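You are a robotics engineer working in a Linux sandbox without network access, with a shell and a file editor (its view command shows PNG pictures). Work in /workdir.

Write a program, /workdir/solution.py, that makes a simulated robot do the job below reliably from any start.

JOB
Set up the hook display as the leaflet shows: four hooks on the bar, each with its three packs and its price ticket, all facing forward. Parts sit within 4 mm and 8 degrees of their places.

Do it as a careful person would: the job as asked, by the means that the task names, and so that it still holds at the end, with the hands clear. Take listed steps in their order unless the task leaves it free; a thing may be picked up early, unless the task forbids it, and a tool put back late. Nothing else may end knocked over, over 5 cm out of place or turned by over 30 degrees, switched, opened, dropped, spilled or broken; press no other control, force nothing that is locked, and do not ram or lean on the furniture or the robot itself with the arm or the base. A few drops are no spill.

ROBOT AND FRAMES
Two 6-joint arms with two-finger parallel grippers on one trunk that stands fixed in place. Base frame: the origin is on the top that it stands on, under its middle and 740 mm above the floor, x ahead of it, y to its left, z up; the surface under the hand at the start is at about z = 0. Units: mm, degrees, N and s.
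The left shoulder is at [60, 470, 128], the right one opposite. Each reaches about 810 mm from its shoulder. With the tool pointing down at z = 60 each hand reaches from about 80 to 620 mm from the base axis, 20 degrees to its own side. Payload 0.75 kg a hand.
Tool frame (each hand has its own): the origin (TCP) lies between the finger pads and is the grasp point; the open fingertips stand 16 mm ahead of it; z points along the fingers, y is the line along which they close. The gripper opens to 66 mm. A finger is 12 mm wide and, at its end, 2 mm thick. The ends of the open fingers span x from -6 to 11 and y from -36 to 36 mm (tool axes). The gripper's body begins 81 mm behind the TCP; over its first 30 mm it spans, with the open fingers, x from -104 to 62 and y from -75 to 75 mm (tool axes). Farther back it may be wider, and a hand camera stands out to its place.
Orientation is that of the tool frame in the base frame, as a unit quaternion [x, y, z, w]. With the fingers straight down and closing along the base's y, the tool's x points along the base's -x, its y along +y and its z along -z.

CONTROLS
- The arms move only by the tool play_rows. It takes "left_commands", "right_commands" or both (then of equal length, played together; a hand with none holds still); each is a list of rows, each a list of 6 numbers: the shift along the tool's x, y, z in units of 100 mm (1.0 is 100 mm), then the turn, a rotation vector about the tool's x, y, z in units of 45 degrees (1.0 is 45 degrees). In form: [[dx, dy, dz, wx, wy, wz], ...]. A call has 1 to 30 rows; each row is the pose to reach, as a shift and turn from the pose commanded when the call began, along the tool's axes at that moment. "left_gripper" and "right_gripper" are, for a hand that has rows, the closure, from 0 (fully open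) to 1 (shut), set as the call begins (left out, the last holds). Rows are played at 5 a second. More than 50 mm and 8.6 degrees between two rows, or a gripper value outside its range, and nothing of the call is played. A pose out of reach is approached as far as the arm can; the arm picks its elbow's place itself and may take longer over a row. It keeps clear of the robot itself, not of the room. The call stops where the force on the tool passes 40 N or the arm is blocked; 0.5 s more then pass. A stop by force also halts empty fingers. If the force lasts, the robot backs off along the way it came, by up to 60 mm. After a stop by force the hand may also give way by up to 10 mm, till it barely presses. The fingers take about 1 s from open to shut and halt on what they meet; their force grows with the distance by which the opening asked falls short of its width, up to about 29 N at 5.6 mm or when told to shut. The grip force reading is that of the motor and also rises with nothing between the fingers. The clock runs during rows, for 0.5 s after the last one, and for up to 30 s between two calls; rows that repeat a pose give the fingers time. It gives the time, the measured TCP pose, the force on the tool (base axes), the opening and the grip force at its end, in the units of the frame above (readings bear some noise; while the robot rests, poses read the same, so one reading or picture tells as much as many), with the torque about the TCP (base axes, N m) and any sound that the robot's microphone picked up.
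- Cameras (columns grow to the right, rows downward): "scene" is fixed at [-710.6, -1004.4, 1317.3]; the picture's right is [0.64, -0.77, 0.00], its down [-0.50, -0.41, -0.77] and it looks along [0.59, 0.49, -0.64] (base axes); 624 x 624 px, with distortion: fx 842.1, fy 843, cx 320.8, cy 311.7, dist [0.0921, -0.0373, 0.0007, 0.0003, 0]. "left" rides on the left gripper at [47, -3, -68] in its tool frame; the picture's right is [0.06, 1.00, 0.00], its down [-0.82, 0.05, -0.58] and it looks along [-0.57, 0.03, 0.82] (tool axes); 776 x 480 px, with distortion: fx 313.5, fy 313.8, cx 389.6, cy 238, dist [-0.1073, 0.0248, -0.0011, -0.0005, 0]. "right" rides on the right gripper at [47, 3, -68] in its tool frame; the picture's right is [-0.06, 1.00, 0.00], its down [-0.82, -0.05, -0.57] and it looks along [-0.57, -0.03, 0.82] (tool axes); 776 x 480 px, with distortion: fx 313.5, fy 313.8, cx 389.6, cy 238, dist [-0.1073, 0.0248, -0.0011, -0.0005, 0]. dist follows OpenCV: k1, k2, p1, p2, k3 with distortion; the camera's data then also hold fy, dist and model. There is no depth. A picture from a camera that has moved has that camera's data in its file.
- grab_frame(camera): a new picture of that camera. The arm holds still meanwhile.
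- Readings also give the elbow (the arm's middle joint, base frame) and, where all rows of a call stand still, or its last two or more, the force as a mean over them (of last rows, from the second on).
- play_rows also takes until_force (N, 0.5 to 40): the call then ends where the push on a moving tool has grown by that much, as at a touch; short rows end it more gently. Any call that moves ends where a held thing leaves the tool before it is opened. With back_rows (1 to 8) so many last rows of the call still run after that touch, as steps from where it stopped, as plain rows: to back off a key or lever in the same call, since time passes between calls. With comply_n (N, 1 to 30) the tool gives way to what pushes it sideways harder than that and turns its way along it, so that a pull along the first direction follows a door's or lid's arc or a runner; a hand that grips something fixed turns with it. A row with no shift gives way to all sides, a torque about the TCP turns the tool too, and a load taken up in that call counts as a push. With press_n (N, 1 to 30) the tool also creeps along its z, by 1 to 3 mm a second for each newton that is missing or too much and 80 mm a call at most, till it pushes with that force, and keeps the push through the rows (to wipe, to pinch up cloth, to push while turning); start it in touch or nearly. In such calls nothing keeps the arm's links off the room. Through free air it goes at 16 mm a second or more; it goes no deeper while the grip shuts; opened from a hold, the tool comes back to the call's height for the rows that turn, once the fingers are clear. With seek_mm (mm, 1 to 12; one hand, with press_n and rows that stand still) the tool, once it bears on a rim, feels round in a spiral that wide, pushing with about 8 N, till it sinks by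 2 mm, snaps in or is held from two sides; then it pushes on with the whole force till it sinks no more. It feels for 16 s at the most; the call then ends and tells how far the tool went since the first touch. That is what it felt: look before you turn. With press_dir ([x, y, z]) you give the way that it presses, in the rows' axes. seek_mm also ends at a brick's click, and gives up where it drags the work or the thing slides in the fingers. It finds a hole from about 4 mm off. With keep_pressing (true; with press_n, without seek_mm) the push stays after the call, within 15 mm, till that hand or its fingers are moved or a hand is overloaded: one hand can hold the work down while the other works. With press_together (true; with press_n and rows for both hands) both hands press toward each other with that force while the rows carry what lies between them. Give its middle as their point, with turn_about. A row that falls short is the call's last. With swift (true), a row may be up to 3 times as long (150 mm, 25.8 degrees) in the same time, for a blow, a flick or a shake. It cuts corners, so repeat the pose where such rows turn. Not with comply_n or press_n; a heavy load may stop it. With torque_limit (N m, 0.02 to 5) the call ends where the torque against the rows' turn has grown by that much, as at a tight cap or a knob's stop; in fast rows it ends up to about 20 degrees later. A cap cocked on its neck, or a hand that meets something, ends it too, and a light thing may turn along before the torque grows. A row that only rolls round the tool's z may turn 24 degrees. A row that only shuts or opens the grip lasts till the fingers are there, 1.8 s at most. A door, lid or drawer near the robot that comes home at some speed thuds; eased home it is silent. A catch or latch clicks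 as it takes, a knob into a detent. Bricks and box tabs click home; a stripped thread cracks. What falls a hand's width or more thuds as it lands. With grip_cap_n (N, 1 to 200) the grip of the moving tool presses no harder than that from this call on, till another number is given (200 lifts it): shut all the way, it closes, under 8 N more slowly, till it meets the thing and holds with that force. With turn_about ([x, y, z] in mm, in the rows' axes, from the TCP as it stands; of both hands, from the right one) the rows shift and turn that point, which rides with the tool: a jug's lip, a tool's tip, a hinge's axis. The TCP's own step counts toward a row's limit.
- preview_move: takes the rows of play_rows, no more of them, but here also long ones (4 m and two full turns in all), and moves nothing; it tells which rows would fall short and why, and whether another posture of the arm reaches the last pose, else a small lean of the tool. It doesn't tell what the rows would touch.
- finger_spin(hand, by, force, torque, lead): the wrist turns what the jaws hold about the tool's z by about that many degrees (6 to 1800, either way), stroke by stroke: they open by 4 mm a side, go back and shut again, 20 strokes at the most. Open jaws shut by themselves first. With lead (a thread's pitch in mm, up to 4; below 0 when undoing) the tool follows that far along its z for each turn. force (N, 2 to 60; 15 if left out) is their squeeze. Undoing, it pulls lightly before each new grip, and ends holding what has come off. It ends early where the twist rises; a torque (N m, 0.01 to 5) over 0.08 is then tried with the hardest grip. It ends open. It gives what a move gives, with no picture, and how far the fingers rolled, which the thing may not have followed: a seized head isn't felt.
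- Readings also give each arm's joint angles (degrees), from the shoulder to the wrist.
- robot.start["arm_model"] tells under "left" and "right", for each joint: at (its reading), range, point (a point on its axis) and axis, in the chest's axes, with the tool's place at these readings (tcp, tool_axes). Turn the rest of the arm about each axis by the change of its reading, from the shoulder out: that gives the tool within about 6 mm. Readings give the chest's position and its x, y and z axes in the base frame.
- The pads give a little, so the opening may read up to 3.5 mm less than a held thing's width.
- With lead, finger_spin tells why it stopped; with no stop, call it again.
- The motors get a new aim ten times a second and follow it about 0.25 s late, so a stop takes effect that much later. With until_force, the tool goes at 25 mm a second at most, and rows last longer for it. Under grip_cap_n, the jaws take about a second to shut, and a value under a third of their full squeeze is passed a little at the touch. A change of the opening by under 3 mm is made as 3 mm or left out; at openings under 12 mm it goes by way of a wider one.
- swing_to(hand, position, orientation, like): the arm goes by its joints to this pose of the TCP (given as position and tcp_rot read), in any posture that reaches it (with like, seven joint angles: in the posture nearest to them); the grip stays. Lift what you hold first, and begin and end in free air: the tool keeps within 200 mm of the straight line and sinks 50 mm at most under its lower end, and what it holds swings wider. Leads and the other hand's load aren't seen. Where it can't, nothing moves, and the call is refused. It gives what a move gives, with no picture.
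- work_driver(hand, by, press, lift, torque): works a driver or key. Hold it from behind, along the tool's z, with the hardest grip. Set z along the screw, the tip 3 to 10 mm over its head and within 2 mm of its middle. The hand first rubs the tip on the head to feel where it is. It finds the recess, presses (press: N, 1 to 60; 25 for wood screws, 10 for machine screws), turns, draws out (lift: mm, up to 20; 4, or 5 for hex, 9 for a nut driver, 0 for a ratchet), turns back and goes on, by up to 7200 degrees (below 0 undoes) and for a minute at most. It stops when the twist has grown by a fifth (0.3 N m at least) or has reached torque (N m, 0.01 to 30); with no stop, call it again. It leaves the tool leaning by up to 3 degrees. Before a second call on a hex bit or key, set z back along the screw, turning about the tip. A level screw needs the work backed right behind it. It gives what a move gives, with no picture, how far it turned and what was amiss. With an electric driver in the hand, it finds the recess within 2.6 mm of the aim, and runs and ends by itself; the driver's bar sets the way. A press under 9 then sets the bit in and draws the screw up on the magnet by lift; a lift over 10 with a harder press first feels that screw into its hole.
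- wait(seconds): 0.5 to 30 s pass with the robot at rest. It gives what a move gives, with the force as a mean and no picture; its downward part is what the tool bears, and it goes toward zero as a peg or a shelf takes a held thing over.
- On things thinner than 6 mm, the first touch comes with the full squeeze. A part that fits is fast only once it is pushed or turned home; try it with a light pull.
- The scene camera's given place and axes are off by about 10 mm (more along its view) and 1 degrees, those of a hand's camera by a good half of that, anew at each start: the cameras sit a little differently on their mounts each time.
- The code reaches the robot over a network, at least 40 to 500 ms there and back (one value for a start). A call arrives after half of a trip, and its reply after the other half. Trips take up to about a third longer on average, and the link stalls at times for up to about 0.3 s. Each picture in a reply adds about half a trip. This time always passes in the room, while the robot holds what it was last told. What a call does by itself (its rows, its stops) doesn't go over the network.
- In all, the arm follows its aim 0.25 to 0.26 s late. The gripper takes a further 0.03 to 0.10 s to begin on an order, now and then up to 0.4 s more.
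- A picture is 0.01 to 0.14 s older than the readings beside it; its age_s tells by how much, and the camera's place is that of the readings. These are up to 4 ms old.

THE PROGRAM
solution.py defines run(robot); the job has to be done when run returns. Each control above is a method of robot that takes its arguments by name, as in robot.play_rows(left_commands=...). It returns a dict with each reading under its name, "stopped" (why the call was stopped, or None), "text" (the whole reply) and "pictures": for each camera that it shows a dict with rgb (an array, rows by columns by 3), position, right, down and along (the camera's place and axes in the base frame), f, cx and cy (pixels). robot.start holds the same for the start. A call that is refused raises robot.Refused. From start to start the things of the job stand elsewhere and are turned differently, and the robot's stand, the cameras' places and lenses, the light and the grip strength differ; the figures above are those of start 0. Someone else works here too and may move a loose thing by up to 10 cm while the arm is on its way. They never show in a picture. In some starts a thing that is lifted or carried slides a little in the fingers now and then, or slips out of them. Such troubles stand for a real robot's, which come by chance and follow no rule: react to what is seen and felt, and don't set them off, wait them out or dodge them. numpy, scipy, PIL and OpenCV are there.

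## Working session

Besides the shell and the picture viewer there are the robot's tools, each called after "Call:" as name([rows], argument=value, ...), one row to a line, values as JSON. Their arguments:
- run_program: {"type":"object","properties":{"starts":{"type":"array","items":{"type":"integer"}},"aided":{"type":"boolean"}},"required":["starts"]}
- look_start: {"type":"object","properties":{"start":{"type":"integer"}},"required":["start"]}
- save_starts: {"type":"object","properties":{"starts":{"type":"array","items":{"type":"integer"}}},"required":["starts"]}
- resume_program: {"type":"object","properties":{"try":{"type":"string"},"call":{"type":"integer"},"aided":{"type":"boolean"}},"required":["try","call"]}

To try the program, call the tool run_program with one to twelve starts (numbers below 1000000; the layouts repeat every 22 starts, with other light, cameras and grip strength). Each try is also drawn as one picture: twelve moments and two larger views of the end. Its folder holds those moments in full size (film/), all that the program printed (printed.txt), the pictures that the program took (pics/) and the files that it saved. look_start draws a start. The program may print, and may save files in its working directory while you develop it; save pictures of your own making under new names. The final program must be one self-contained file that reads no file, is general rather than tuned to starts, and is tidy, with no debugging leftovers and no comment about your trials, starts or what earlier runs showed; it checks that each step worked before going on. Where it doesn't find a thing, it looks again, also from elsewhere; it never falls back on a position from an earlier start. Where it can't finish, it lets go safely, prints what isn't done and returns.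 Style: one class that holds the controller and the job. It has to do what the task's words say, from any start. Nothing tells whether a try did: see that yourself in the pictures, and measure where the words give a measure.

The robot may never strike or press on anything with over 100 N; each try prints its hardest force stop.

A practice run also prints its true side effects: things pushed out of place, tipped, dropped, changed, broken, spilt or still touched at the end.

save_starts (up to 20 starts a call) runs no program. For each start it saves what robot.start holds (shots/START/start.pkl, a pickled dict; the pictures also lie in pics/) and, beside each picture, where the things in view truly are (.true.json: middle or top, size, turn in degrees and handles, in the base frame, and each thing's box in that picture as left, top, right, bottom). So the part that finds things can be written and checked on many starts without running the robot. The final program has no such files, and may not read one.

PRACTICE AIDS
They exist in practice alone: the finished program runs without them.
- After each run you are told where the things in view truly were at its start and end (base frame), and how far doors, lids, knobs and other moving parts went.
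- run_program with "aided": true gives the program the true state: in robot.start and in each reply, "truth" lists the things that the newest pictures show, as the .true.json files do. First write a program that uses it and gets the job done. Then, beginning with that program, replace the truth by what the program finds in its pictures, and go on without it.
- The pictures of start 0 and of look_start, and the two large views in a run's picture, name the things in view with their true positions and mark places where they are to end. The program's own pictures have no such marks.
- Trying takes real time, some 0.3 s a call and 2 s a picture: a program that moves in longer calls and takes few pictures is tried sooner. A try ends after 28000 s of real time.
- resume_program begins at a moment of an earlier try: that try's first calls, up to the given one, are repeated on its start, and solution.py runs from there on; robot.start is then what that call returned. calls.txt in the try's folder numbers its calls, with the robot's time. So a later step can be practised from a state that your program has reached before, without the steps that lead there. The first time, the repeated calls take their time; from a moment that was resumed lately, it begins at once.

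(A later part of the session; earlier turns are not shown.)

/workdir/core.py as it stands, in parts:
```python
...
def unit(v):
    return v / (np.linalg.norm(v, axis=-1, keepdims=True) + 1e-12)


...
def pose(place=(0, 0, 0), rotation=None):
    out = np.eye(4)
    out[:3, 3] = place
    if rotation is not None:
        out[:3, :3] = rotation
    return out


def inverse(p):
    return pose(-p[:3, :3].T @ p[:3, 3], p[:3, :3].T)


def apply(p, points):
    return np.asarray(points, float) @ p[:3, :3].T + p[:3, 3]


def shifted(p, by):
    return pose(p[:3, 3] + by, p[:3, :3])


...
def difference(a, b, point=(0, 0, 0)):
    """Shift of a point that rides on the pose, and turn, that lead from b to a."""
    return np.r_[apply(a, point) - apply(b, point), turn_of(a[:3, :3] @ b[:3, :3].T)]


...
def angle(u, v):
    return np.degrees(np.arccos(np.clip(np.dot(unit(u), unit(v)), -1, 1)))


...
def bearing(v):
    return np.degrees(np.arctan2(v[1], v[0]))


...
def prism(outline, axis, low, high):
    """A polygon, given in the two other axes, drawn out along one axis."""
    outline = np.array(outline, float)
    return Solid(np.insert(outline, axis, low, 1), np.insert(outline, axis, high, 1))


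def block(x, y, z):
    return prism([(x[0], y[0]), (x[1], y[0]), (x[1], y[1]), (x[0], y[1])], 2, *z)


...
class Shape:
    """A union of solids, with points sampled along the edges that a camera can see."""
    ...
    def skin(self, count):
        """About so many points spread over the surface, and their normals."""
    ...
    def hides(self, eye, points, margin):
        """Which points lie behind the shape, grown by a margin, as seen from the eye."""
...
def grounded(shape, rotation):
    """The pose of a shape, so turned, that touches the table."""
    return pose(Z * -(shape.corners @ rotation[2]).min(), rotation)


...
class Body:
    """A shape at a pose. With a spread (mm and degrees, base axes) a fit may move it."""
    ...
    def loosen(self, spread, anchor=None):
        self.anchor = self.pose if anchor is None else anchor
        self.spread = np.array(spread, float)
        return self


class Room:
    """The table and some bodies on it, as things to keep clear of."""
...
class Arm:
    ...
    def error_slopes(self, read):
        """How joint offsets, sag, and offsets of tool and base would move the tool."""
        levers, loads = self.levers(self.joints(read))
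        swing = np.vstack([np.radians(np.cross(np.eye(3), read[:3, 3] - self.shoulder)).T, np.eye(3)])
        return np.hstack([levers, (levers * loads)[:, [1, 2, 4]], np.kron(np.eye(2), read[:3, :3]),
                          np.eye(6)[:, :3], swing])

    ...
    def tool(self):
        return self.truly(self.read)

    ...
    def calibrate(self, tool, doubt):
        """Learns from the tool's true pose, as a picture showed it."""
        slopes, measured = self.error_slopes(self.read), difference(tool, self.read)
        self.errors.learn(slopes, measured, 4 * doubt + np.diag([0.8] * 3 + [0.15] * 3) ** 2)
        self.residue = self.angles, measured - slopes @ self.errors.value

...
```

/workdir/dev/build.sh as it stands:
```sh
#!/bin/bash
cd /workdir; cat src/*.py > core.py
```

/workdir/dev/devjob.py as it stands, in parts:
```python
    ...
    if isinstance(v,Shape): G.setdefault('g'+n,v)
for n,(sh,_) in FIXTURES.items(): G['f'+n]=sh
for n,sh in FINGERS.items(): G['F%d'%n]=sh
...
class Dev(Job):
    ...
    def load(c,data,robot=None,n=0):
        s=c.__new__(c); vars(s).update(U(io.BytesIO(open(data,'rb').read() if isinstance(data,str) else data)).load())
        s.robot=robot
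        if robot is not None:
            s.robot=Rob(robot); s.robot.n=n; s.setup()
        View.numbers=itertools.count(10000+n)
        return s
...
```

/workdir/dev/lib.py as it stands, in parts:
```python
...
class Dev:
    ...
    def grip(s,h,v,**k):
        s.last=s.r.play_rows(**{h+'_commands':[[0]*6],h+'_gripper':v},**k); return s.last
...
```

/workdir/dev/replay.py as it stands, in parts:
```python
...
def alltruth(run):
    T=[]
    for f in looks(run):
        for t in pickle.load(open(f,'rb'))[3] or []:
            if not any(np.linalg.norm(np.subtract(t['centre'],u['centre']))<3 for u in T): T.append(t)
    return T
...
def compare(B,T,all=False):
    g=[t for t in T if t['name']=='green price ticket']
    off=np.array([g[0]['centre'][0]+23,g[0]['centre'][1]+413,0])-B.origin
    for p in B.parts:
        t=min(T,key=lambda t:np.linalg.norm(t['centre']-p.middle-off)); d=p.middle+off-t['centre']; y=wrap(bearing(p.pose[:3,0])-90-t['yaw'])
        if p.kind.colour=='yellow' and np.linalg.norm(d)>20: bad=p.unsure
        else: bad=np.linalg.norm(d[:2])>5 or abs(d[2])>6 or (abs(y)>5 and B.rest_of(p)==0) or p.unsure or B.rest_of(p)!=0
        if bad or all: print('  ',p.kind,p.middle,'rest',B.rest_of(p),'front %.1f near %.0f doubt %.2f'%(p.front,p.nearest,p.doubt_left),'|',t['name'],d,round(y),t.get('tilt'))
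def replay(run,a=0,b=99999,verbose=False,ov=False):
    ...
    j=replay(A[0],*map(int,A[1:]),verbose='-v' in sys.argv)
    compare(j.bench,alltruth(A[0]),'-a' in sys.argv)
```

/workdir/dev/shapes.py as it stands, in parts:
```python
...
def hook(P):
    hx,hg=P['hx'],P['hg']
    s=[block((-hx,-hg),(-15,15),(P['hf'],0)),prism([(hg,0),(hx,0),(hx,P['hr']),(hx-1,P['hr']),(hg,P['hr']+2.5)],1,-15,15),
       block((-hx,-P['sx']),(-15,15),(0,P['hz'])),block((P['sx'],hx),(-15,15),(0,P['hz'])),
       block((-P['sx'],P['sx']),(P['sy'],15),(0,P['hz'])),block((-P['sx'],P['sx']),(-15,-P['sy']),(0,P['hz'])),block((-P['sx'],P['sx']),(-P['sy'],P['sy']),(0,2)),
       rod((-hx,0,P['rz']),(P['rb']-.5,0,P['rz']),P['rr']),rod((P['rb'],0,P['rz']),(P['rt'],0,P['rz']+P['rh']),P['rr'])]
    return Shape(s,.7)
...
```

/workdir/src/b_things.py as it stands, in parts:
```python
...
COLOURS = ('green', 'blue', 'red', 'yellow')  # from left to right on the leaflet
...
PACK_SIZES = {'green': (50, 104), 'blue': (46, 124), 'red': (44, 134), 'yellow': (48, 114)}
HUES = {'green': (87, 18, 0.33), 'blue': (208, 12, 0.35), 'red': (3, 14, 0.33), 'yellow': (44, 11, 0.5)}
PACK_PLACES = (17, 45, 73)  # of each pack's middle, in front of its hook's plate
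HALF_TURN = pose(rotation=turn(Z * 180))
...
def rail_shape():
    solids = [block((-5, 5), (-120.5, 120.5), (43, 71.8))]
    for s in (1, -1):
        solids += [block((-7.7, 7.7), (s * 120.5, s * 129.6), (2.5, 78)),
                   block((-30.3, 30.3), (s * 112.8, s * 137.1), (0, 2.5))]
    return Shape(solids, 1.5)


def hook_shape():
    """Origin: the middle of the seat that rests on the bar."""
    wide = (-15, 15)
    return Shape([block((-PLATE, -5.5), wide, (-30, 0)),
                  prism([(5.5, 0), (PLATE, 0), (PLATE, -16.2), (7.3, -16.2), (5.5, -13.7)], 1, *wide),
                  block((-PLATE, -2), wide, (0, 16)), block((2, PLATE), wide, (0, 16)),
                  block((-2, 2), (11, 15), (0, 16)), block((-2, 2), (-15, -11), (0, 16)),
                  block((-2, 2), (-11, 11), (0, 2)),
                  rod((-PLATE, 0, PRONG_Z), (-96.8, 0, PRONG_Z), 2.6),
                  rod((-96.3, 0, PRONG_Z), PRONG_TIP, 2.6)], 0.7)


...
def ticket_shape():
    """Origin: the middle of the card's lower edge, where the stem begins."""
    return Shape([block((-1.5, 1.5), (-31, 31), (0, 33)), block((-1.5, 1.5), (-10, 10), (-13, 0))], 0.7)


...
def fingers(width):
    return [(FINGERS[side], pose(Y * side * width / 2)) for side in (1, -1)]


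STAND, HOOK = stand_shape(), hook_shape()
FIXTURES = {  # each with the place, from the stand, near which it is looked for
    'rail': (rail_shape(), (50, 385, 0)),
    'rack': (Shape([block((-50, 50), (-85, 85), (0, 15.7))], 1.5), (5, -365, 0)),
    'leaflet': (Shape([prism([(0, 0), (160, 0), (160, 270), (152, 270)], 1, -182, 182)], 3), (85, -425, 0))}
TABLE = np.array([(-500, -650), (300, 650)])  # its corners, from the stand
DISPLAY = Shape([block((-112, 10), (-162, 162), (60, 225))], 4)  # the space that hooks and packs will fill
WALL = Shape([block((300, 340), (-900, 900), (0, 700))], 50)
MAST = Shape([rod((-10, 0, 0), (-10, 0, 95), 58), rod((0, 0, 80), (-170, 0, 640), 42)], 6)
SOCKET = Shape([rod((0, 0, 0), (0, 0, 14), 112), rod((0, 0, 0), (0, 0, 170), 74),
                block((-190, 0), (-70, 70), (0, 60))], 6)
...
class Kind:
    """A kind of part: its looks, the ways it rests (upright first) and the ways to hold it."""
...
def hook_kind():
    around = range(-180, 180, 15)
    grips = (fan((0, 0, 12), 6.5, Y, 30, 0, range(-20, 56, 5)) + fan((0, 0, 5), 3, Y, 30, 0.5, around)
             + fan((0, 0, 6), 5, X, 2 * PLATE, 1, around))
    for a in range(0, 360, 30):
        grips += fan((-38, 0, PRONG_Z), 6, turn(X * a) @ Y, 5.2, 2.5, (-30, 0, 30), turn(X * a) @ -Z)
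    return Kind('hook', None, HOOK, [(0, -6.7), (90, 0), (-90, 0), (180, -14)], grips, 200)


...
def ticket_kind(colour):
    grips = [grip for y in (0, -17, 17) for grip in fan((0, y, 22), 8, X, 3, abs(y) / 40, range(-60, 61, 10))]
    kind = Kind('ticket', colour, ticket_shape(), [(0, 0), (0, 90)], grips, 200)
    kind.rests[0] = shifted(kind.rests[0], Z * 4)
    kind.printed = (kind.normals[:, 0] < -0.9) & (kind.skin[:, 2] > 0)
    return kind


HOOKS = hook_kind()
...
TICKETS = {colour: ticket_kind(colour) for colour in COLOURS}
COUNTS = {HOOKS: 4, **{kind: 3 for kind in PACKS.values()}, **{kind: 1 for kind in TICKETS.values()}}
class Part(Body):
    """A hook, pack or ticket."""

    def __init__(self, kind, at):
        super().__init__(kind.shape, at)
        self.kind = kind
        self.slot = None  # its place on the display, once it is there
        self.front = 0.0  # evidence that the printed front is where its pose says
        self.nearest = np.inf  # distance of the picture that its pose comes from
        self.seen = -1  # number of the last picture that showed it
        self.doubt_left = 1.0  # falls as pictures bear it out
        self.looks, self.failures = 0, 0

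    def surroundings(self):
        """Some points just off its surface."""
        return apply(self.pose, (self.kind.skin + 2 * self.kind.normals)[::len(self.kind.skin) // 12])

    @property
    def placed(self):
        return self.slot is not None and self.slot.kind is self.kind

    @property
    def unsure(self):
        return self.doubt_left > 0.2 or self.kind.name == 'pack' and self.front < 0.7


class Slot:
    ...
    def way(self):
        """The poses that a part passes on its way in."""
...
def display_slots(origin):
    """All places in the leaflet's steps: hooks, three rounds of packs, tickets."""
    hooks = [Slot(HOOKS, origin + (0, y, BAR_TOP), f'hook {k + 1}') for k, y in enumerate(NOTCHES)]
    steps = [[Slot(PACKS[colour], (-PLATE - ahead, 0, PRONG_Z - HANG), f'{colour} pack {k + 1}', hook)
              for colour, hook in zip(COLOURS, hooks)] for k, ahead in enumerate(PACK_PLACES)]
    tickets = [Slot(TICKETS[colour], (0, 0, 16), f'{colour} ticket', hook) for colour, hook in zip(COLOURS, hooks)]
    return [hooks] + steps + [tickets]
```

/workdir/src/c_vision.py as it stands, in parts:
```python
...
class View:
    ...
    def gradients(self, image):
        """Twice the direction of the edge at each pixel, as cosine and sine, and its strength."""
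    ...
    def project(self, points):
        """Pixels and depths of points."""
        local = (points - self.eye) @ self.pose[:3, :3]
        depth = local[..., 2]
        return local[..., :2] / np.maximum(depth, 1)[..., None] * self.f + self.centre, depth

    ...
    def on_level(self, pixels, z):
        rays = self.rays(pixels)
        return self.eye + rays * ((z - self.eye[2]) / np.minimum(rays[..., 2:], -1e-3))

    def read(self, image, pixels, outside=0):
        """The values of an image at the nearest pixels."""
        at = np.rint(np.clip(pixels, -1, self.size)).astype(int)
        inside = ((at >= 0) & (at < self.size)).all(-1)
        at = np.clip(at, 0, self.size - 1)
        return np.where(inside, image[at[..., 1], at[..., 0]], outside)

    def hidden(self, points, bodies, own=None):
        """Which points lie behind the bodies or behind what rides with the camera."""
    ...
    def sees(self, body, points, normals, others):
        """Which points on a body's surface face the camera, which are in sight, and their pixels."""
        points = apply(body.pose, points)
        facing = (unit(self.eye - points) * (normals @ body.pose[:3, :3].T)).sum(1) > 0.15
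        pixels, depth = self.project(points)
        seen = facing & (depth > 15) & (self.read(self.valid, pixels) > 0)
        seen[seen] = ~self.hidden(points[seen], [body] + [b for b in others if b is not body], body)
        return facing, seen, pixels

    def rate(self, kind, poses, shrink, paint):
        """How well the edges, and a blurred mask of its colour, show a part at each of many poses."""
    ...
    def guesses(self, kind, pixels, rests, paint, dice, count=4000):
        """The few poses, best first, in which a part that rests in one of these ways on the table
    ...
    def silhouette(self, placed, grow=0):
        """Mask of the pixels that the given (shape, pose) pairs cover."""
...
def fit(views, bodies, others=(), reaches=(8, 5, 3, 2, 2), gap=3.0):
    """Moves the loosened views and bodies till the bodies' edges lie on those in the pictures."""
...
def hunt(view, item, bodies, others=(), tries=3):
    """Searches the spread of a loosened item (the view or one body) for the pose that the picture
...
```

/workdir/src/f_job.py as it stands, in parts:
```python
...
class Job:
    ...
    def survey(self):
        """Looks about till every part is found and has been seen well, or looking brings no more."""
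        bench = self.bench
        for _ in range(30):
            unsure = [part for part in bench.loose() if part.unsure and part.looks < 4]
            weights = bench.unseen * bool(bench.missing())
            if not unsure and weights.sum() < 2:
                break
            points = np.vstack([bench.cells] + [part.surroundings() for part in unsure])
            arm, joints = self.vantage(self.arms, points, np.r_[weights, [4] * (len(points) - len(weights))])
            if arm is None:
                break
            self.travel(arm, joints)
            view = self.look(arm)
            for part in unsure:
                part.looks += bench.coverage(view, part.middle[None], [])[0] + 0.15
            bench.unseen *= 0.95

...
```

View /workdir/tmp/a.jpg

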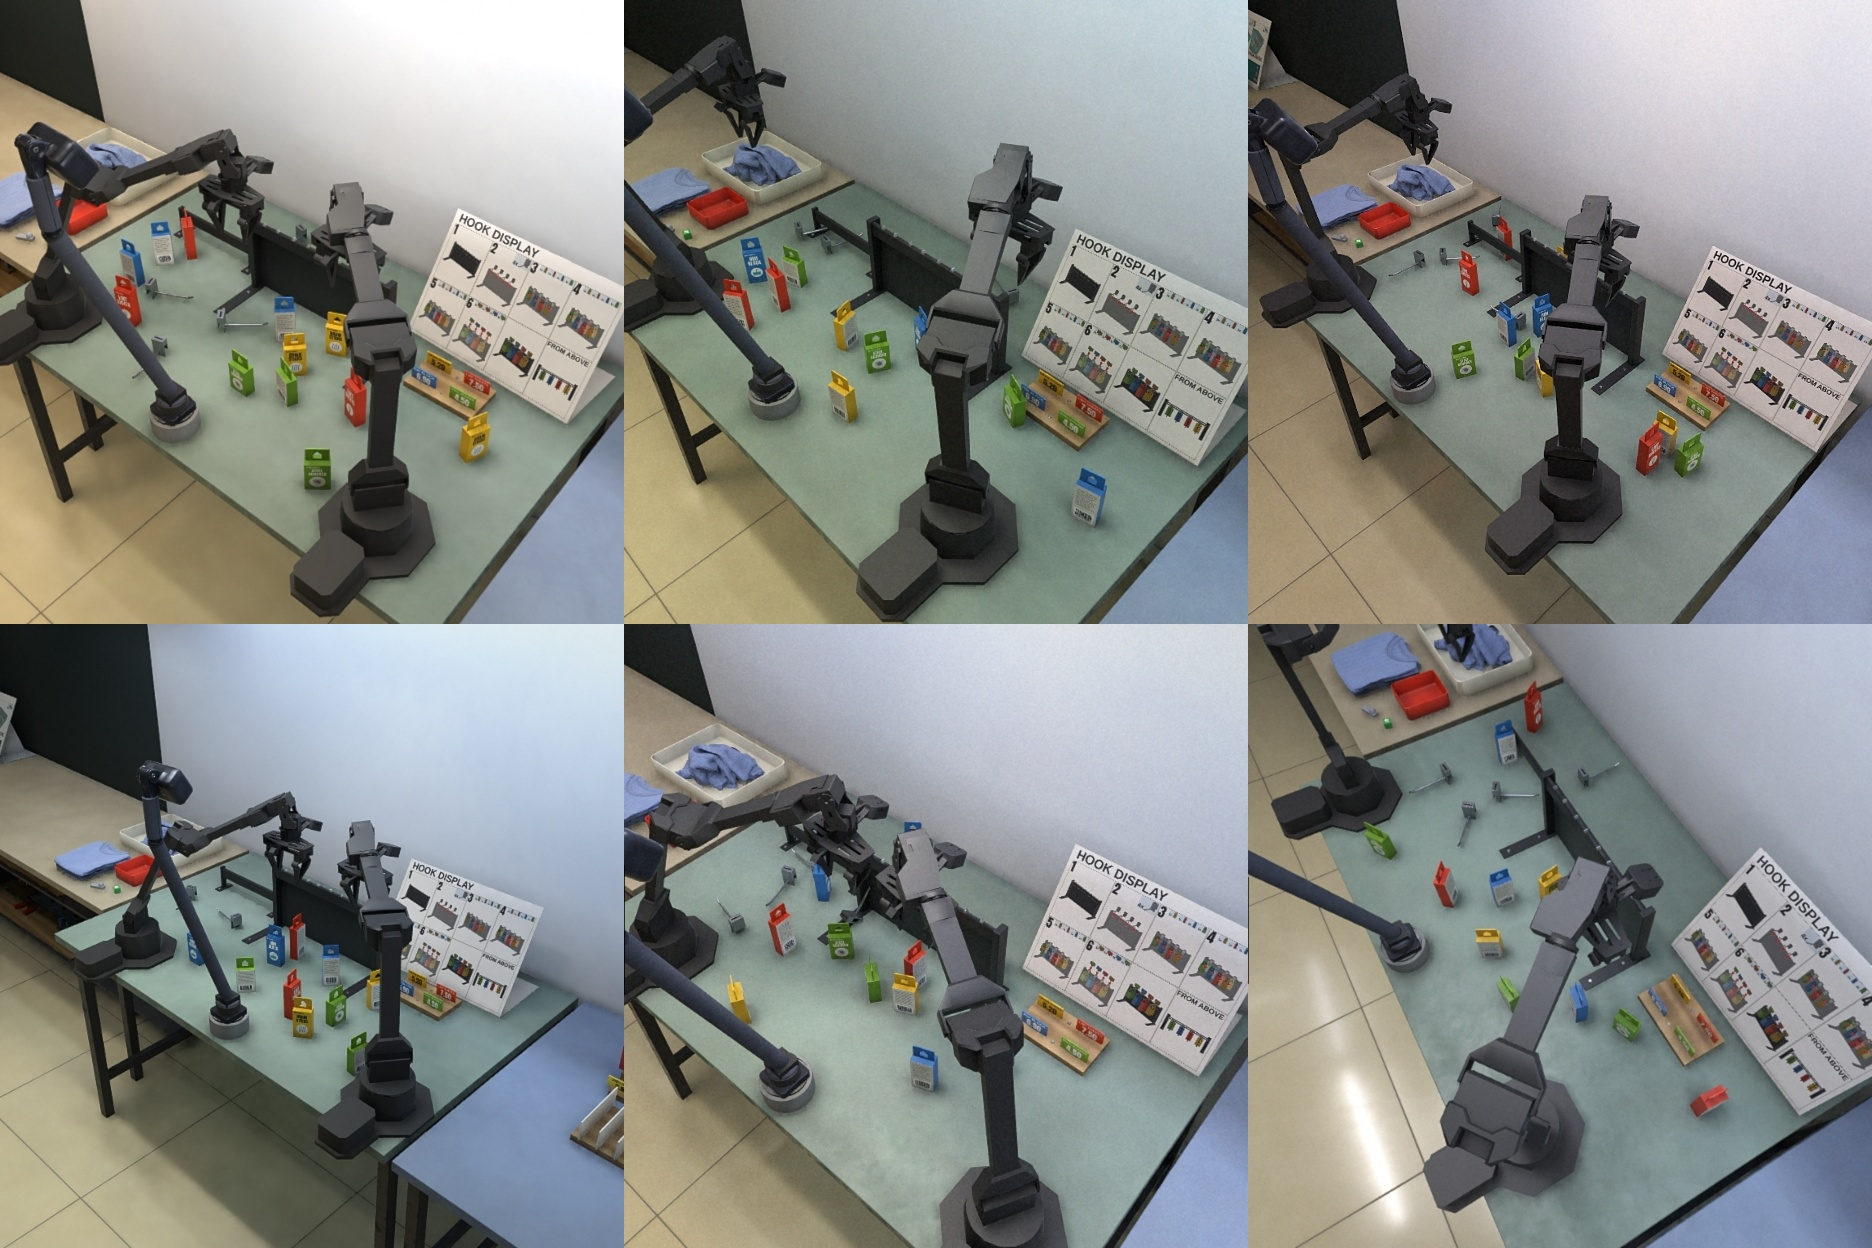

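```bash
cd /workdir && python - <<'E'
p='src/b_things.py'; s=open(p).read()
s=s.replace("HUES = {'green': (87, 18, 0.33), 'blue': (208, 12, 0.35), 'red': (3, 14, 0.33), 'yellow': (44, 11, 0.5)}",
"HUES = {'green': (83, 23, 0.33), 'blue': (213, 16, 0.3), 'red': (4, 16, 0.33), 'yellow': (44, 10, 0.55)}")
s=s.replace('''def hook_shape():''','''def leaflet_shape():
    """Origin: the middle of its lower edge. Only its front is used to find it."""
    shape = Shape([prism([(0, 2), (190, 0), (152, 264)], 1, -215, 215)], 1.5)
    shape.real &= shape.points @ (264, 0, -152) < 1
    return shape


def hook_shape():''')
i=s.index("FIXTURES = {"); j=s.index("TABLE = ")
s=s[:i]+'''FIXTURES = {  # each with the place, from the stand, near which it is looked for, and how widely
    'rail': (rail_shape(), (50, 385, 0), 6), 'rack': (Shape([block((-50, 50), (-85, 85), (0, 15.7))], 1), (5, -365, 0), 6),
    'leaflet': (leaflet_shape(), (85, -410, 0), 18)}
RACK_SOCKETS = [(x, y, 17) for x in (-28, 28) for y in (-48, 48)]
'''+s[j:]
s=s.replace("[(0, -6.7), (90, 0), (-90, 0), (180, -14)]","[(0, -6.7), (90, 0), (-90, 0), (0, 0), (180, -13), (0, 48)]")
s=s.replace('''    kind = Kind('ticket', colour, ticket_shape(), [(0, 0), (0, 90)], grips, 200)
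    kind.rests[0] = shifted(kind.rests[0], Z * 4)
    kind.printed = (kind.normals[:, 0] < -0.9) & (kind.skin[:, 2] > 0)
''','''    kind = Kind('ticket', colour, ticket_shape(), [(0, 90)], grips, 200)
    kind.printed = (abs(kind.normals[:, 0]) > 0.9) & (kind.skin[:, 2] > 0)
''')
s=s.replace("and the ways it rests (upright first)","")
s=s.replace('''    @property
    def unsure(self):
        return self.doubt_left > 0.2 or self.kind.name == 'pack' and self.front < 0.7
''','''    @property
    def trusted(self):
        return self.doubt_left < 0.25 or self.looks > 4

    @property
    def unsure(self):
        return not self.trusted or self.kind.colour is not None and self.front < 0.6 and self.looks < 4
''')
open(p,'w').write(s)

p='src/c_vision.py'; s=open(p).read()
s=s.replace('''        """Which points on a body's surface face the camera, which are in sight, and their pixels."""
        points = apply(body.pose, points)
        facing = (unit(self.eye - points) * (normals @ body.pose[:3, :3].T)).sum(1) > 0.15
        pixels, depth = self.project(points)
        seen = facing & (depth > 15) & (self.read(self.valid, pixels) > 0)
        seen[seen] = ~self.hidden(points[seen], [body] + [b for b in others if b is not body], body)
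''','''        """Which points on a body's surface face the camera, which are in sight, and their pixels."""
        eye = apply(inverse(body.pose), self.eye)
        facing = (unit(eye - points) * normals).sum(1) > 0.15
        facing[facing] = ~body.shape.hides(eye, points[facing], -0.15)
        points = apply(body.pose, points)
        pixels, depth = self.project(points)
        seen = facing & (depth > 15) & (self.read(self.valid, pixels) > 0)
        seen[seen] = ~self.hidden(points[seen], [b for b in others if b is not body])
''')
open(p,'w').write(s)
E
cat > src/d_bench.py <<'E'


# ---------------------------------------------------------------------------------------- bench

class Bench:
    """What the pictures have shown of the table and all that stands on it."""

    def __init__(self, origin, arms, dice):
        self.origin, self.arms, self.dice = origin, arms, dice
        self.stand = Body(STAND, pose(origin))
        self.fixtures, self.leeway = {}, {}
        for name, (shape, offset, leeway) in FIXTURES.items():
            self.fixtures[name] = Body(shape, pose(origin + offset))
            self.leeway[name] = np.array([leeway, leeway, 0.5, 0.1, 0.1, leeway / 5])
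        self.fixed = [self.stand, *self.fixtures.values(), Body(WALL, pose(origin)), Body(MAST, np.eye(4))]
        self.fixed += [Body(SOCKET, pose(arm.shoulder * [1, 1, 0])) for arm in arms]
        self.display = Body(DISPLAY, pose(origin))
        self.steps = display_slots(origin)
        self.slots = [slot for step in self.steps for slot in step]
        self.parts = []
        self.corners = TABLE + origin[:2]
        cells = np.mgrid[tuple(slice(low + 20, high, 25) for low, high in self.corners.T)].reshape(2, -1).T
        cells = np.c_[cells, np.full(len(cells), 20)]
        for body in self.fixed:
            cells = cells[body.shape.distance(apply(inverse(body.pose), cells)) > 3]
        self.cells, self.unseen = cells, np.ones(len(cells))

    @staticmethod
    def find_stand(view, wrist):
        """The stand's origin, or None. Its lean in the picture is put down to a turn of the wrist."""
        found = []
        for x, y in itertools.product(range(350, 501, 50), range(-160, 161, 40)):
            stand = Body(STAND, pose((x, y, 0))).loosen([18, 18, 14, 3, 3, 3])
            share = hunt(view, stand, [stand], tries=1)
            found.append((share * min(view.support(stand)[1] / 350, 1), stand.pose))
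            if found[-1][0] > 0.8:
                break
        share, at = max(found, key=lambda entry: entry[0])
        return (wrist + (at[:3, 3] - wrist) @ at[:3, :3]) * [1, 1, 0] if share > 0.55 else None

    def missing(self):
        """The kinds of which too few parts are known for sure."""
        return [kind for kind, count in COUNTS.items() if sum(p.kind is kind and p.trusted for p in self.parts) < count]

    def loose(self):
        return [part for part in self.parts if not part.placed]

    def things(self, *without):
        """All bodies but the arms, what they hold, and those named."""
        without += tuple(arm.load for arm in self.arms)
        return [body for body in self.fixed + self.parts if body not in without]

    def on_table(self, points):
        return ((points[..., :2] > self.corners[0] + 5) & (points[..., :2] < self.corners[1] - 5)).all(-1)

    def forget(self, part):
        self.parts.remove(part)
        if part.slot:
            part.slot.part = None
        distance = np.linalg.norm((self.cells - part.middle)[:, :2], axis=1)
        self.unseen = np.maximum(self.unseen, np.exp(-(distance / (150 if part.trusted else 50)) ** 2))

    def study(self, view, arm):
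        """Learns from a picture where the camera and the things are."""
        bodies = self.things()
        for other in self.arms:
            bodies += other.bodies()[3:5] if other is arm else other.bodies()
        self.locate(view, arm, bodies)
        if view.located:
            self.locate_fixtures(view, bodies)
        for part in sorted(self.parts, key=lambda p: np.linalg.norm(p.middle - view.eye)):
            if part in bodies and not self.review(view, part, bodies):
                self.forget(part)
                bodies.remove(part)
        if self.missing():
            puzzling = self.discover(view, bodies)
            self.unseen *= 1 - self.coverage(view, self.cells, bodies) * np.where(
                view.read(puzzling, view.project(self.cells)[0]), 0.5, 0.97)
        missing = self.missing()
        self.parts = [part for part in self.parts if part.trusted or part.kind in missing]
        if not missing:
            self.unseen[:] = 0.02

    def find_in_hand(self, view, arm):
        """Measures how the load sits between the fingers. Returns how well the picture bears that out."""
        own = copy.copy(view)
        own.pose = arm.mount
        believed = inverse(arm.grip.tool)
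        part = Part(arm.load.kind, believed)
        part.pivot, part.front = arm.grip.tool[:3, 3], arm.load.front
        best = 0.0
        for spread in ([2, 0.7, 2, 1.5, 3, 1.5], [4, 1, 6, 3, 10, 3], [6, 1.5, 10, 5, 25, 5]):
            part.pose = believed
            hunt(own, part.loosen(spread), [part])
            share, match = self.judge(own, part, [])
            if share > 0.1 and match > best + 0.08:
                best, found = match, part.pose
            if best > 0.7:
                break
        if best > 0.45:
            part.pose = found
            self.read_print(own, part, [])
            arm.grip.tool, arm.load.front = inverse(part.pose), part.front
        return best

    def locate(self, view, arm, bodies):
        """Finds the camera's true pose from the stand, if enough of that is in sight."""
        marks = [self.stand] + [self.fixtures[name] for name in ('rail', 'rack') if self.leeway[name][:2].max() < 2]
        if sum(view.support(mark, bodies)[1] for mark in marks) < 70:
            return
        slopes = arm.error_slopes(arm.read)
        spread = np.hypot(1.5 * np.sqrt(np.diag(slopes @ arm.errors.doubt @ slopes.T)), [1.5] * 3 + [0.3] * 3)
        view.pivot = inverse(arm.mount)[:3, 3]
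        view.loosen(spread)
        support = hunt(view, view, marks, bodies, tries=2)
        stray = np.linalg.norm(difference(view.pose, view.anchor, view.pivot) / spread)
        view.located = support > 0.55 and stray < 5
        if view.located:
            arm.calibrate(view.pose @ inverse(arm.mount), view.doubt)
        else:
            view.pose = view.anchor
        view.spread = None

    def locate_fixtures(self, view, bodies):
        """Narrows down where the rail, the ticket rack and the leaflet stand."""
        for name, body in self.fixtures.items():
            leeway, before = self.leeway[name], body.pose
            if leeway[:2].max() > 1.5 and view.support(body, bodies)[1] > 90:
                if hunt(view, body.loosen(leeway), [body], bodies) > 0.7:
                    blur = np.sqrt(np.diag(view.doubt))[:3].max() * np.array([1, 1, 0, 0, 0, 0.2])
                    self.leeway[name] = np.minimum(leeway, 3 * np.sqrt(np.diag(body.doubt)) + blur + 0.3)
                else:
                    body.pose = before
                body.spread = None

    @staticmethod
    def coverage(view, points, bodies):
        """How well a view shows each point: 1 near and in plain sight, 0 hidden."""
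        pixels, depth = view.project(points)
        seen = (depth > 40) & (abs(pixels - view.centre) < view.centre * [0.85, 0.88]).all(1)
        worth = np.clip((700 - np.linalg.norm(points - view.eye, axis=1)) / 250, 0, 1) * seen
        seen = worth > 0
        worth[seen] *= ~view.hidden(points[seen], bodies)
        return worth

    @staticmethod
    def judge(view, part, bodies):
        """The share of a part that is in sight, and how well (0 to 1) the picture bears it out."""
        kind = part.kind
        facing, seen, pixels = view.sees(part, kind.skin, kind.normals, bodies)
        if seen.sum() < 8:
            return 0.0, 0.0
        support, count = view.support(part, bodies)
        if kind.colour:
            paint = view.read(view.paint[kind.colour], pixels)
            painted = max(paint[which].sum() / (which.sum() + 0.5) for which in (seen, seen & ~kind.printed))
            support = min(support + 0.1, painted + (0.05 if kind.name == 'pack' else 0.3), (support + painted) / 2 + 0.05)
        return seen.sum() / facing.sum() * min(count / 25, 1), support

    def review(self, view, part, bodies):
        """Follows a known part in a new picture. False if it is not there any more."""
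        distance = np.linalg.norm(part.middle - view.eye)
        if distance > 650 or view.project(part.middle)[1] < 0:
            return True
        share, _ = self.judge(view, part, bodies)
        if share < 0.3:
            return True
        before = part.pose
        resting = part.slot is None and self.rest_of(part) is not None
        part.loosen([3, 3, 1.5, 1.5, 1.5, 3] if resting else [2.5] * 3 + [3] * 3)
        fit([view], [part], bodies, (min(3 + 900 / distance, 9), 4, 2, 2))
        share, match = self.judge(view, part, bodies)
        if match < 0.7 and share > 0.45 and distance < 500:
            near, part.pose = part.pose, before
            hunt(view, part.loosen([6, 6, 2, 2, 3, 7] if resting else [4] * 3 + [5] * 3), [part], bodies)
            if self.judge(view, part, bodies)[1] < match + 0.05:
                part.pose = near
            share, match = self.judge(view, part, bodies)
        part.spread = None
        range_ = distance / max(share, 0.1)
        if match > 0.55 and range_ < 1.3 * part.nearest + 60:
            part.nearest = range_
            part.pose, before = before, part.pose
            part.pose = before
        else:
            part.pose = before
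        if match > 0.55:
            self.read_print(view, part, bodies)
            part.seen = view.number
            part.doubt_left *= 1 - 0.85 * np.clip((match - 0.5) * 4, 0, 1) * np.clip((750 - range_) / 350, 0, 1)
        if part.trusted:
            return match > 0.4 or share < 0.75 or distance > 450
        return match > 0.6 or share < 0.6 or range_ > 1.2 * part.nearest

    @staticmethod
    def rest_of(part):
        """The index of the way in which a part rests on the table, or None."""
        for k, rest in enumerate(part.kind.rests):
            for twin in (part.pose, part.pose @ HALF_TURN)[:2 if part.kind.colour else 1]:
                if angle(rest[2, :3], twin[2, :3]) < 10 and abs(rest[2, 3] - twin[2, 3]) < 8:
                    return k
        return None

    @staticmethod
    def read_print(view, part, bodies):
        """Tells a part's coloured front from its pale back, and turns its pose round if need be."""
        kind = part.kind
        if kind.colour is None:
            return
        face = kind.skin[kind.printed]
        inner = kind.printed & ((kind.skin > face.min(0) + 5) & (kind.skin < face.max(0) - 5))[:, 1:].all(1)
        _, seen, pixels = view.sees(part, kind.skin[inner], kind.normals[inner], bodies)
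        if seen.sum() > 15:
            painted = view.read(view.paint[kind.colour], pixels[seen]).mean() / (0.3 if kind.name == 'pack' else 0.12)
            area = cv2.contourArea(cv2.convexHull(pixels[seen].astype(np.float32)))
            part.front -= kind.normals[inner][seen][0, 0] * np.clip(painted - 1, -1, 1) * min(area / 600, 2)
        if part.front < 0:
            part.pose, part.front = part.pose @ HALF_TURN, -part.front

    def discover(self, view, bodies):
        """Looks for the missing parts. Returns a mask of what stays unexplained."""
        grid = np.stack(np.meshgrid(*map(np.arange, view.size)), -1)[::4, ::4]
        riders = view.silhouette([(shape, view.pose @ at) for shape, at in view.riders], 5)
        puzzling = np.zeros(view.valid.shape, bool)

        def over_table(level):
            points = view.on_level(grid, level)
            near = self.on_table(points) & (np.linalg.norm(points - view.eye, axis=-1) < 680)
            return cv2.resize(near.astype(np.uint8), tuple(view.size)) > 0

        def covered(which, grow):
            return view.silhouette([(b.shape, b.pose) for b in which], grow)

        self.try_seats(view, bodies)
        for colour in COLOURS:
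            kinds = [kind for kind in self.missing() if kind.colour == colour]
            if kinds:
                twins = [b for b in bodies if isinstance(b, Part) and b.kind.colour == colour]
                mask = (view.paint[colour] & over_table(40) & ~riders & ~covered(twins, 5)
                        & ~covered([self.fixtures['leaflet']], 3))
                puzzling |= self.explain(view, mask, kinds, bodies)
        if HOOKS in self.missing():
            paint = cv2.dilate(np.any(list(view.paint.values()), 0).astype(np.uint8), np.ones((9, 9))) > 0
            mask = ((view.gradients(view.smooth)[2] > 0.45) & view.valid & over_table(0) & ~riders & ~paint
                    & ~covered(bodies, 6))
            puzzling |= self.explain(view, mask, [HOOKS], bodies)
        return cv2.dilate(puzzling.astype(np.uint8), np.ones((15, 15))) > 0

    def admit(self, view, part, bodies):
        share, _ = self.judge(view, part, bodies)
        part.nearest, part.seen = np.linalg.norm(part.middle - view.eye) / share, view.number
        self.read_print(view, part, bodies)
        self.parts.append(part)
        bodies.append(part)

    def try_seats(self, view, bodies):
        """Looks for missing parts in the sockets of the rack and in the empty slots."""
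        tickets = list(TICKETS.values())
        seats = [(self.fixtures['rack'].pose @ pose(place), tickets, None) for place in RACK_SOCKETS]
        seats += [(slot.way()[-1], tickets if slot.kind in tickets else [slot.kind], slot) for slot in self.slots
                  if slot.part is None and (slot.hook is None or slot.hook.filled)]
        for at, kinds, slot in seats:
            for kind in (kind for kind in kinds if kind in self.missing()):
                part = Part(kind, at)
                if np.linalg.norm(part.middle - view.eye) > 520 or self.judge(view, part, bodies)[0] < 0.6 or \
                        any(np.linalg.norm(part.middle - other.middle) < 15 for other in self.parts):
                    break
                fit([view], [part.loosen([2.5, 2.5, 1, 1, 2, 1.5])], bodies, (6, 4, 2, 2))
                part.spread = None
                if self.judge(view, part, bodies)[1] > 0.68:
                    part.slot = slot
                    if slot:
                        slot.part = part
                    self.admit(view, part, bodies)

    def explain(self, view, mask, kinds, bodies):
        """Adds the parts that account for the blobs of a mask. Returns the blobs that are left."""
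        count, labels = cv2.connectedComponents(cv2.dilate(mask.astype(np.uint8), np.ones((7, 7))))
        sizes = np.bincount(labels[mask], minlength=count)
        left = np.zeros_like(mask)
        for label in np.argsort(-sizes)[:6]:
            for _ in range(3):
                blob = mask & (labels == label)
                pixels = np.argwhere(blob)[:, ::-1]
                if len(pixels) < 50:
                    break
                scale = (view.on_level(pixels.mean(0), 30) - view.eye) @ view.pose[:3, 2] / view.f
                if len(pixels) * scale ** 2 < 170 if kinds[0].colour else np.ptp(pixels, axis=0).max() * scale < 25:
                    break
                part = self.identify(view, mask, pixels, kinds, bodies)
                if part is None:
                    left |= blob
                    break
                self.admit(view, part, bodies)
                mask = mask & ~view.silhouette([(part.shape, part.pose)], 5)
        return left

    def identify(self, view, mask, pixels, kinds, bodies):
        """The part that best accounts for some pixels of a mask, or None. It is first taken to be
        upright, then to rest in another way, and at last to lean on something."""
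        paint = cv2.GaussianBlur(mask.astype(np.float32), (0, 0), 2)
        near = np.linalg.norm(view.on_level(pixels.mean(0), 30) - view.eye) < 430
        tumbled = Rotation.random(400, rng=self.dice).as_matrix()
        room, found = Room(self.things()), []
        for stage, count in enumerate((3000, 6000, 12000)[:2 + near]):
            for kind in kinds:
                rests = kind.rests[(kind.rests[:, 2, 2] > 0.9) == (stage == 0)]
                if stage == 2:
                    rests = np.array([grounded(kind.shape, rotation) for rotation in tumbled])
                if not len(rests):
                    continue
                for at in view.guesses(kind, pixels, rests, paint if kind.colour else None, self.dice, count)[:3 + stage]:
                    part = Part(kind, at).loosen([6, 6, 2, 2, 3, 10] if stage < 2 else [10] * 6)
                    fit([view], [part], bodies, (5, 3, 2, 2))
                    part.spread = None
                    share, match = self.judge(view, part, bodies)
                    outline = view.silhouette([(part.shape, part.pose)], 3)
                    accounted = (mask & outline).sum() / min(len(pixels), outline.sum() * (0.4 if kind.colour else 0.3) + 1)
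                    gaps = [distance for distance, body in room.gaps([(part.shape, part.pose)], 6) if body]
                    if (share > (0.55, 0.75, 0.8)[stage] and match > (0.64, 0.68, 0.72)[stage] and accounted > 0.5
                            and self.on_table(part.middle) and min(gaps, default=0) > -7 and (gaps or stage < 2)
                            and all(np.linalg.norm(part.pose[:3, 3] - other.pose[:3, 3]) > 20 for other in self.parts)):
                        found.append((match + 0.3 * (mask & outline).sum() / len(pixels) - 0.04 * stage, match, part))
            if found and max(match for _, match, _ in found) > 0.8:
                break
        return max(found, key=lambda entry: entry[0])[2] if found else None
E
python - <<'E'
p='/workdir/src/d_bench.py'; s=open(p).read()
s=s.replace("""            part.nearest = range_
            part.pose, before = before, part.pose
            part.pose = before
        else:""","""            part.nearest = range_
        else:""")
open(p,'w').write(s)
p='/workdir/src/f_job.py'; s=open(p).read()
s=s.replace("if part.unsure and part.looks < 4]","if part.unsure]")
open(p,'w').write(s)
p='/workdir/dev/devjob.py'; s=open(p).read()
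s=s.replace("for n,(sh,_) in FIXTURES.items()","for n,(sh,*_) in FIXTURES.items()")
open(p,'w').write(s)
p='/workdir/dev/replay.py'; s=open(p).read()
s=s.replace("    compare(j.bench,alltruth(A[0]),'-a' in sys.argv)","    compare(j.bench,alltruth(A[0]),'-a' in sys.argv)\n    print('  ',[(n,b.pose[:2,3]-j.bench.origin[:2],round(bearing(b.pose[:3,0]),1).item(),j.bench.leeway[n][:2]) for n,b in j.bench.fixtures.items()])")
open(p,'w').write(s)
E
dev/build.sh; cat > dev/par.sh <<'E'
#!/bin/bash
# par.sh script args... : runs script once per arg, two at a time
s=$1; shift; printf '%s\n' "$@" | xargs -P2 -I{} sh -c "python $s {} > /workdir/tmp/par_\$(echo {} | tr ' /' '__').txt 2>&1"; for a in "$@"; do cat "/workdir/tmp/par_$(echo $a | tr ' /' '__').txt"; done
E
chmod +x dev/par.sh; time dev/par.sh dev/replay.py 011_start{0,4,14,16,18,19} | sed 's/array//g'
```

```text
011_start0 looks 30 done after None cpu 45 missing ['blue ticket']
   green ticket [ 421.6 -421.6   27. ] rest None front 2.6 near 431 doubt 0.00 | green price ticket [-0.3 -0.4 -0. ] 0 0
   red ticket [ 477.5 -422.6   26.8] rest None front 1.8 near 372 doubt 0.04 | red price ticket [-0.4 -1.3 -0.2] 0 0
   blue ticket [ 421.7 -325.5   26.9] rest None front 0.5 near 400 doubt 1.00 | blue price ticket [-0.2 -0.2 -0.1] 180 0
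   [('rail', ([ 50.4, 385.8]), 0.0, ([1.2, 1. ])), ('rack', ([   4.5, -366. ]), -0.2, ([1.2, 1.5])), ('leaflet', ([  92.8, -389.5]), -4.4, ([1.5, 2. ]))]
011_start4 looks 15 done after None cpu 55 missing ['hook']
   hook [523.3 238.8  13.4] rest 2 front 0.0 near 371 doubt 0.03 | display hook [ 1.1 -0.9 -1.6] 87 90
   yellow ticket [ 421.9 -383.7   26.5] rest None front 1.5 near 303 doubt 0.00 | yellow price ticket [ 3.7 -0.4 -0.5] 0 0
   green ticket [ 362.3 -479.8   26.6] rest None front 0.7 near 420 doubt 0.00 | green price ticket [ 0.2 -0.6 -0.4] 0 0
   blue ticket [ 362.6 -383.7   26.9] rest None front 0.6 near 295 doubt 0.00 | blue price ticket [ 0.5 -0.5 -0.1] 0 0
   red ticket [ 418.8 -479.8   26.7] rest None front 0.6 near 451 doubt 0.01 | red price ticket [ 0.6 -0.6 -0.3] 0 0
   hook [443.2 340.6  15.1] rest 3 front 0.0 near 394 doubt 0.15 | display hook [-2.  -1.2 -7.9] -3 0
   hook [597.2 -89.7  21.8] rest 0 front 0.0 near 468 doubt 0.32 | display hook [ 1.1 -0.4 -1.2] -1 0
   [('rail', ([ 50.3, 385.3]), -0.1, ([1.2, 1.3])), ('rack', ([   5.1, -365.5]), 0.0, ([1.1, 1.4])), ('leaflet', ([  79.6, -417.6]), 1.3, ([1.5, 1.3]))]
011_start14 looks 30 done after None cpu 63 missing []
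   red ticket [ 415.6 -472.9   26.3] rest None front 4.5 near 406 doubt 0.00 | red price ticket [-0.2 -0.1 -0.7] 1 0
   hook [435.7 352.7  47.4] rest 5 front 0.0 near 701 doubt 0.00 | display hook [-0.1  1.4 -2.6] 0 48
   green ticket [ 360.3 -473.9   27.4] rest None front 1.8 near 324 doubt 0.00 | green price ticket [ 0.5 -1.2  0.4] 0 0
   blue ticket [ 360.2 -377.8   27. ] rest None front 1.2 near 518 doubt 0.00 | blue price ticket [ 0.4 -1.1  0. ] 0 0
   yellow ticket [ 416.4 -378.2   27.4] rest None front 0.6 near 385 doubt 0.02 | yellow price ticket [ 0.6 -1.5  0.4] -1 0
   [('rail', ([ 49.2, 385.5]), -0.1, ([2.7, 2.1])), ('rack', ([   5.2, -366. ]), -0.1, ([1.1, 1.2])), ('leaflet', ([  70.9, -438.7]), -1.7, ([1.6, 1. ]))]
011_start16 looks 20 done after 12 cpu 46 missing []
   hook [364.4 -69.6  14.6] rest None front 0.0 near 395 doubt 0.02 | display hook [ 2.9  0.9 -8.4] 0 0
   blue ticket [ 418.2 -435.9   26.2] rest None front 1.2 near 271 doubt 0.00 | blue price ticket [-0.3 -0.5 -0.8] 0 0
   green pack [ 228.4 -411.1   11.7] rest 1 front 7.8 near 350 doubt 0.00 | scourer pack [-2.1 -1.7 -1.3] 12 90
   green ticket [ 418.3 -531.7   25.3] rest None front 4.9 near 304 doubt 0.00 | green price ticket [-0.2 -0.3 -1.7] 0 0
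   red ticket [ 474.9 -532.5   26. ] rest None front 4.9 near 311 doubt 0.00 | red price ticket [ 0.4 -1.1 -1. ] 0 0
   hook [567.  -55.7  18.5] rest 0 front 0.0 near 465 doubt 0.03 | display hook [ 0.5 -5.2 -4.5] 1 0
   yellow ticket [ 474.6 -435.9   26.2] rest None front 3.6 near 306 doubt 0.00 | yellow price ticket [ 0.1 -0.5 -0.8] 0 0
   hook [517.7 443.2  16.6] rest 0 front 0.0 near 354 doubt 0.03 | display hook [-0.8  0.6 -6.4] 0 0
   [('rail', ([ 48.8, 385.4]), 0.1, ([2.3, 2.8])), ('rack', ([   5. , -365.9]), -0.0, ([1.3, 1.5])), ('leaflet', ([  91.6, -433.4]), 2.3, ([1.5, 1.2]))]
011_start18 looks 27 done after None cpu 60 missing []
   hook [294.9 -55.6  11.5] rest 4 front 0.0 near 385 doubt 0.02 | display hook [-0.3 -0.2 -1.5] 179 167
   red ticket [ 471.3 -526.8   25.3] rest None front 7.9 near 311 doubt 0.00 | red price ticket [ 0.1 -1.4 -1.7] 0 0
   green ticket [ 415.  -526.2   26.7] rest None front 4.5 near 368 doubt 0.00 | green price ticket [-0.2 -0.7 -0.3] -1 0
   blue ticket [ 414.8 -430.3   27.5] rest None front 0.6 near 251 doubt 0.00 | blue price ticket [-0.4 -0.9  0.5] 0 0
   [('rail', ([ 49.9, 386.8]), 0.1, ([1.4, 1.1])), ('rack', ([   4.7, -365.9]), -0.1, ([0.9, 1.2])), ('leaflet', ([  96.1, -353.3]), 1.2, ([1.2, 1.5]))]
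011_start19 looks 14 done after None cpu 64 missing ['hook']
   blue ticket [ 412.1 -283.1   26.8] rest None front 2.0 near 286 doubt 0.00 | blue price ticket [ 0.9 -0.8 -0.2] 0 0
   green ticket [ 411.5 -378.8   26.4] rest None front 0.0 near 261 doubt 0.00 | green price ticket [ 0.3 -0.5 -0.6] 0 0
   red ticket [ 467.6 -379.3   26. ] rest None front 1.9 near 301 doubt 0.05 | red price ticket [ 0.4 -1.  -1. ] 0 0
   yellow ticket [ 467.6 -283.    26.3] rest None front 2.0 near 328 doubt 0.01 | yellow price ticket [ 0.4 -0.7 -0.7] -1 0
   yellow pack [285.5 -40.4  54.5] rest 0 front 0.0 near 444 doubt 0.09 | lint sheet pack [-60.7 -23.1 -12.5] -65 0
   yellow pack [ 47.9 209.3  53.5] rest 0 front 2.6 near 297 doubt 0.08 | drain stick pack [-5.3  4.6 -3.5] 0 0
   hook [422.6 218.8  50.4] rest 5 front 0.0 near 910 doubt 0.79 | display hook [ 1.4 -1.9 -5.6] -4 52
   [('rail', ([ 50.5, 385.8]), -0.1, ([1. , 1.3])), ('rack', ([   5.2, -365.8]), -0.1, ([0.9, 0.9])), ('leaflet', ([ 100. , -414.3]), 0.2, ([1.5, 1.5]))]
real	3m5.869s
user	5m20.422s
sys	0m17.384s
```

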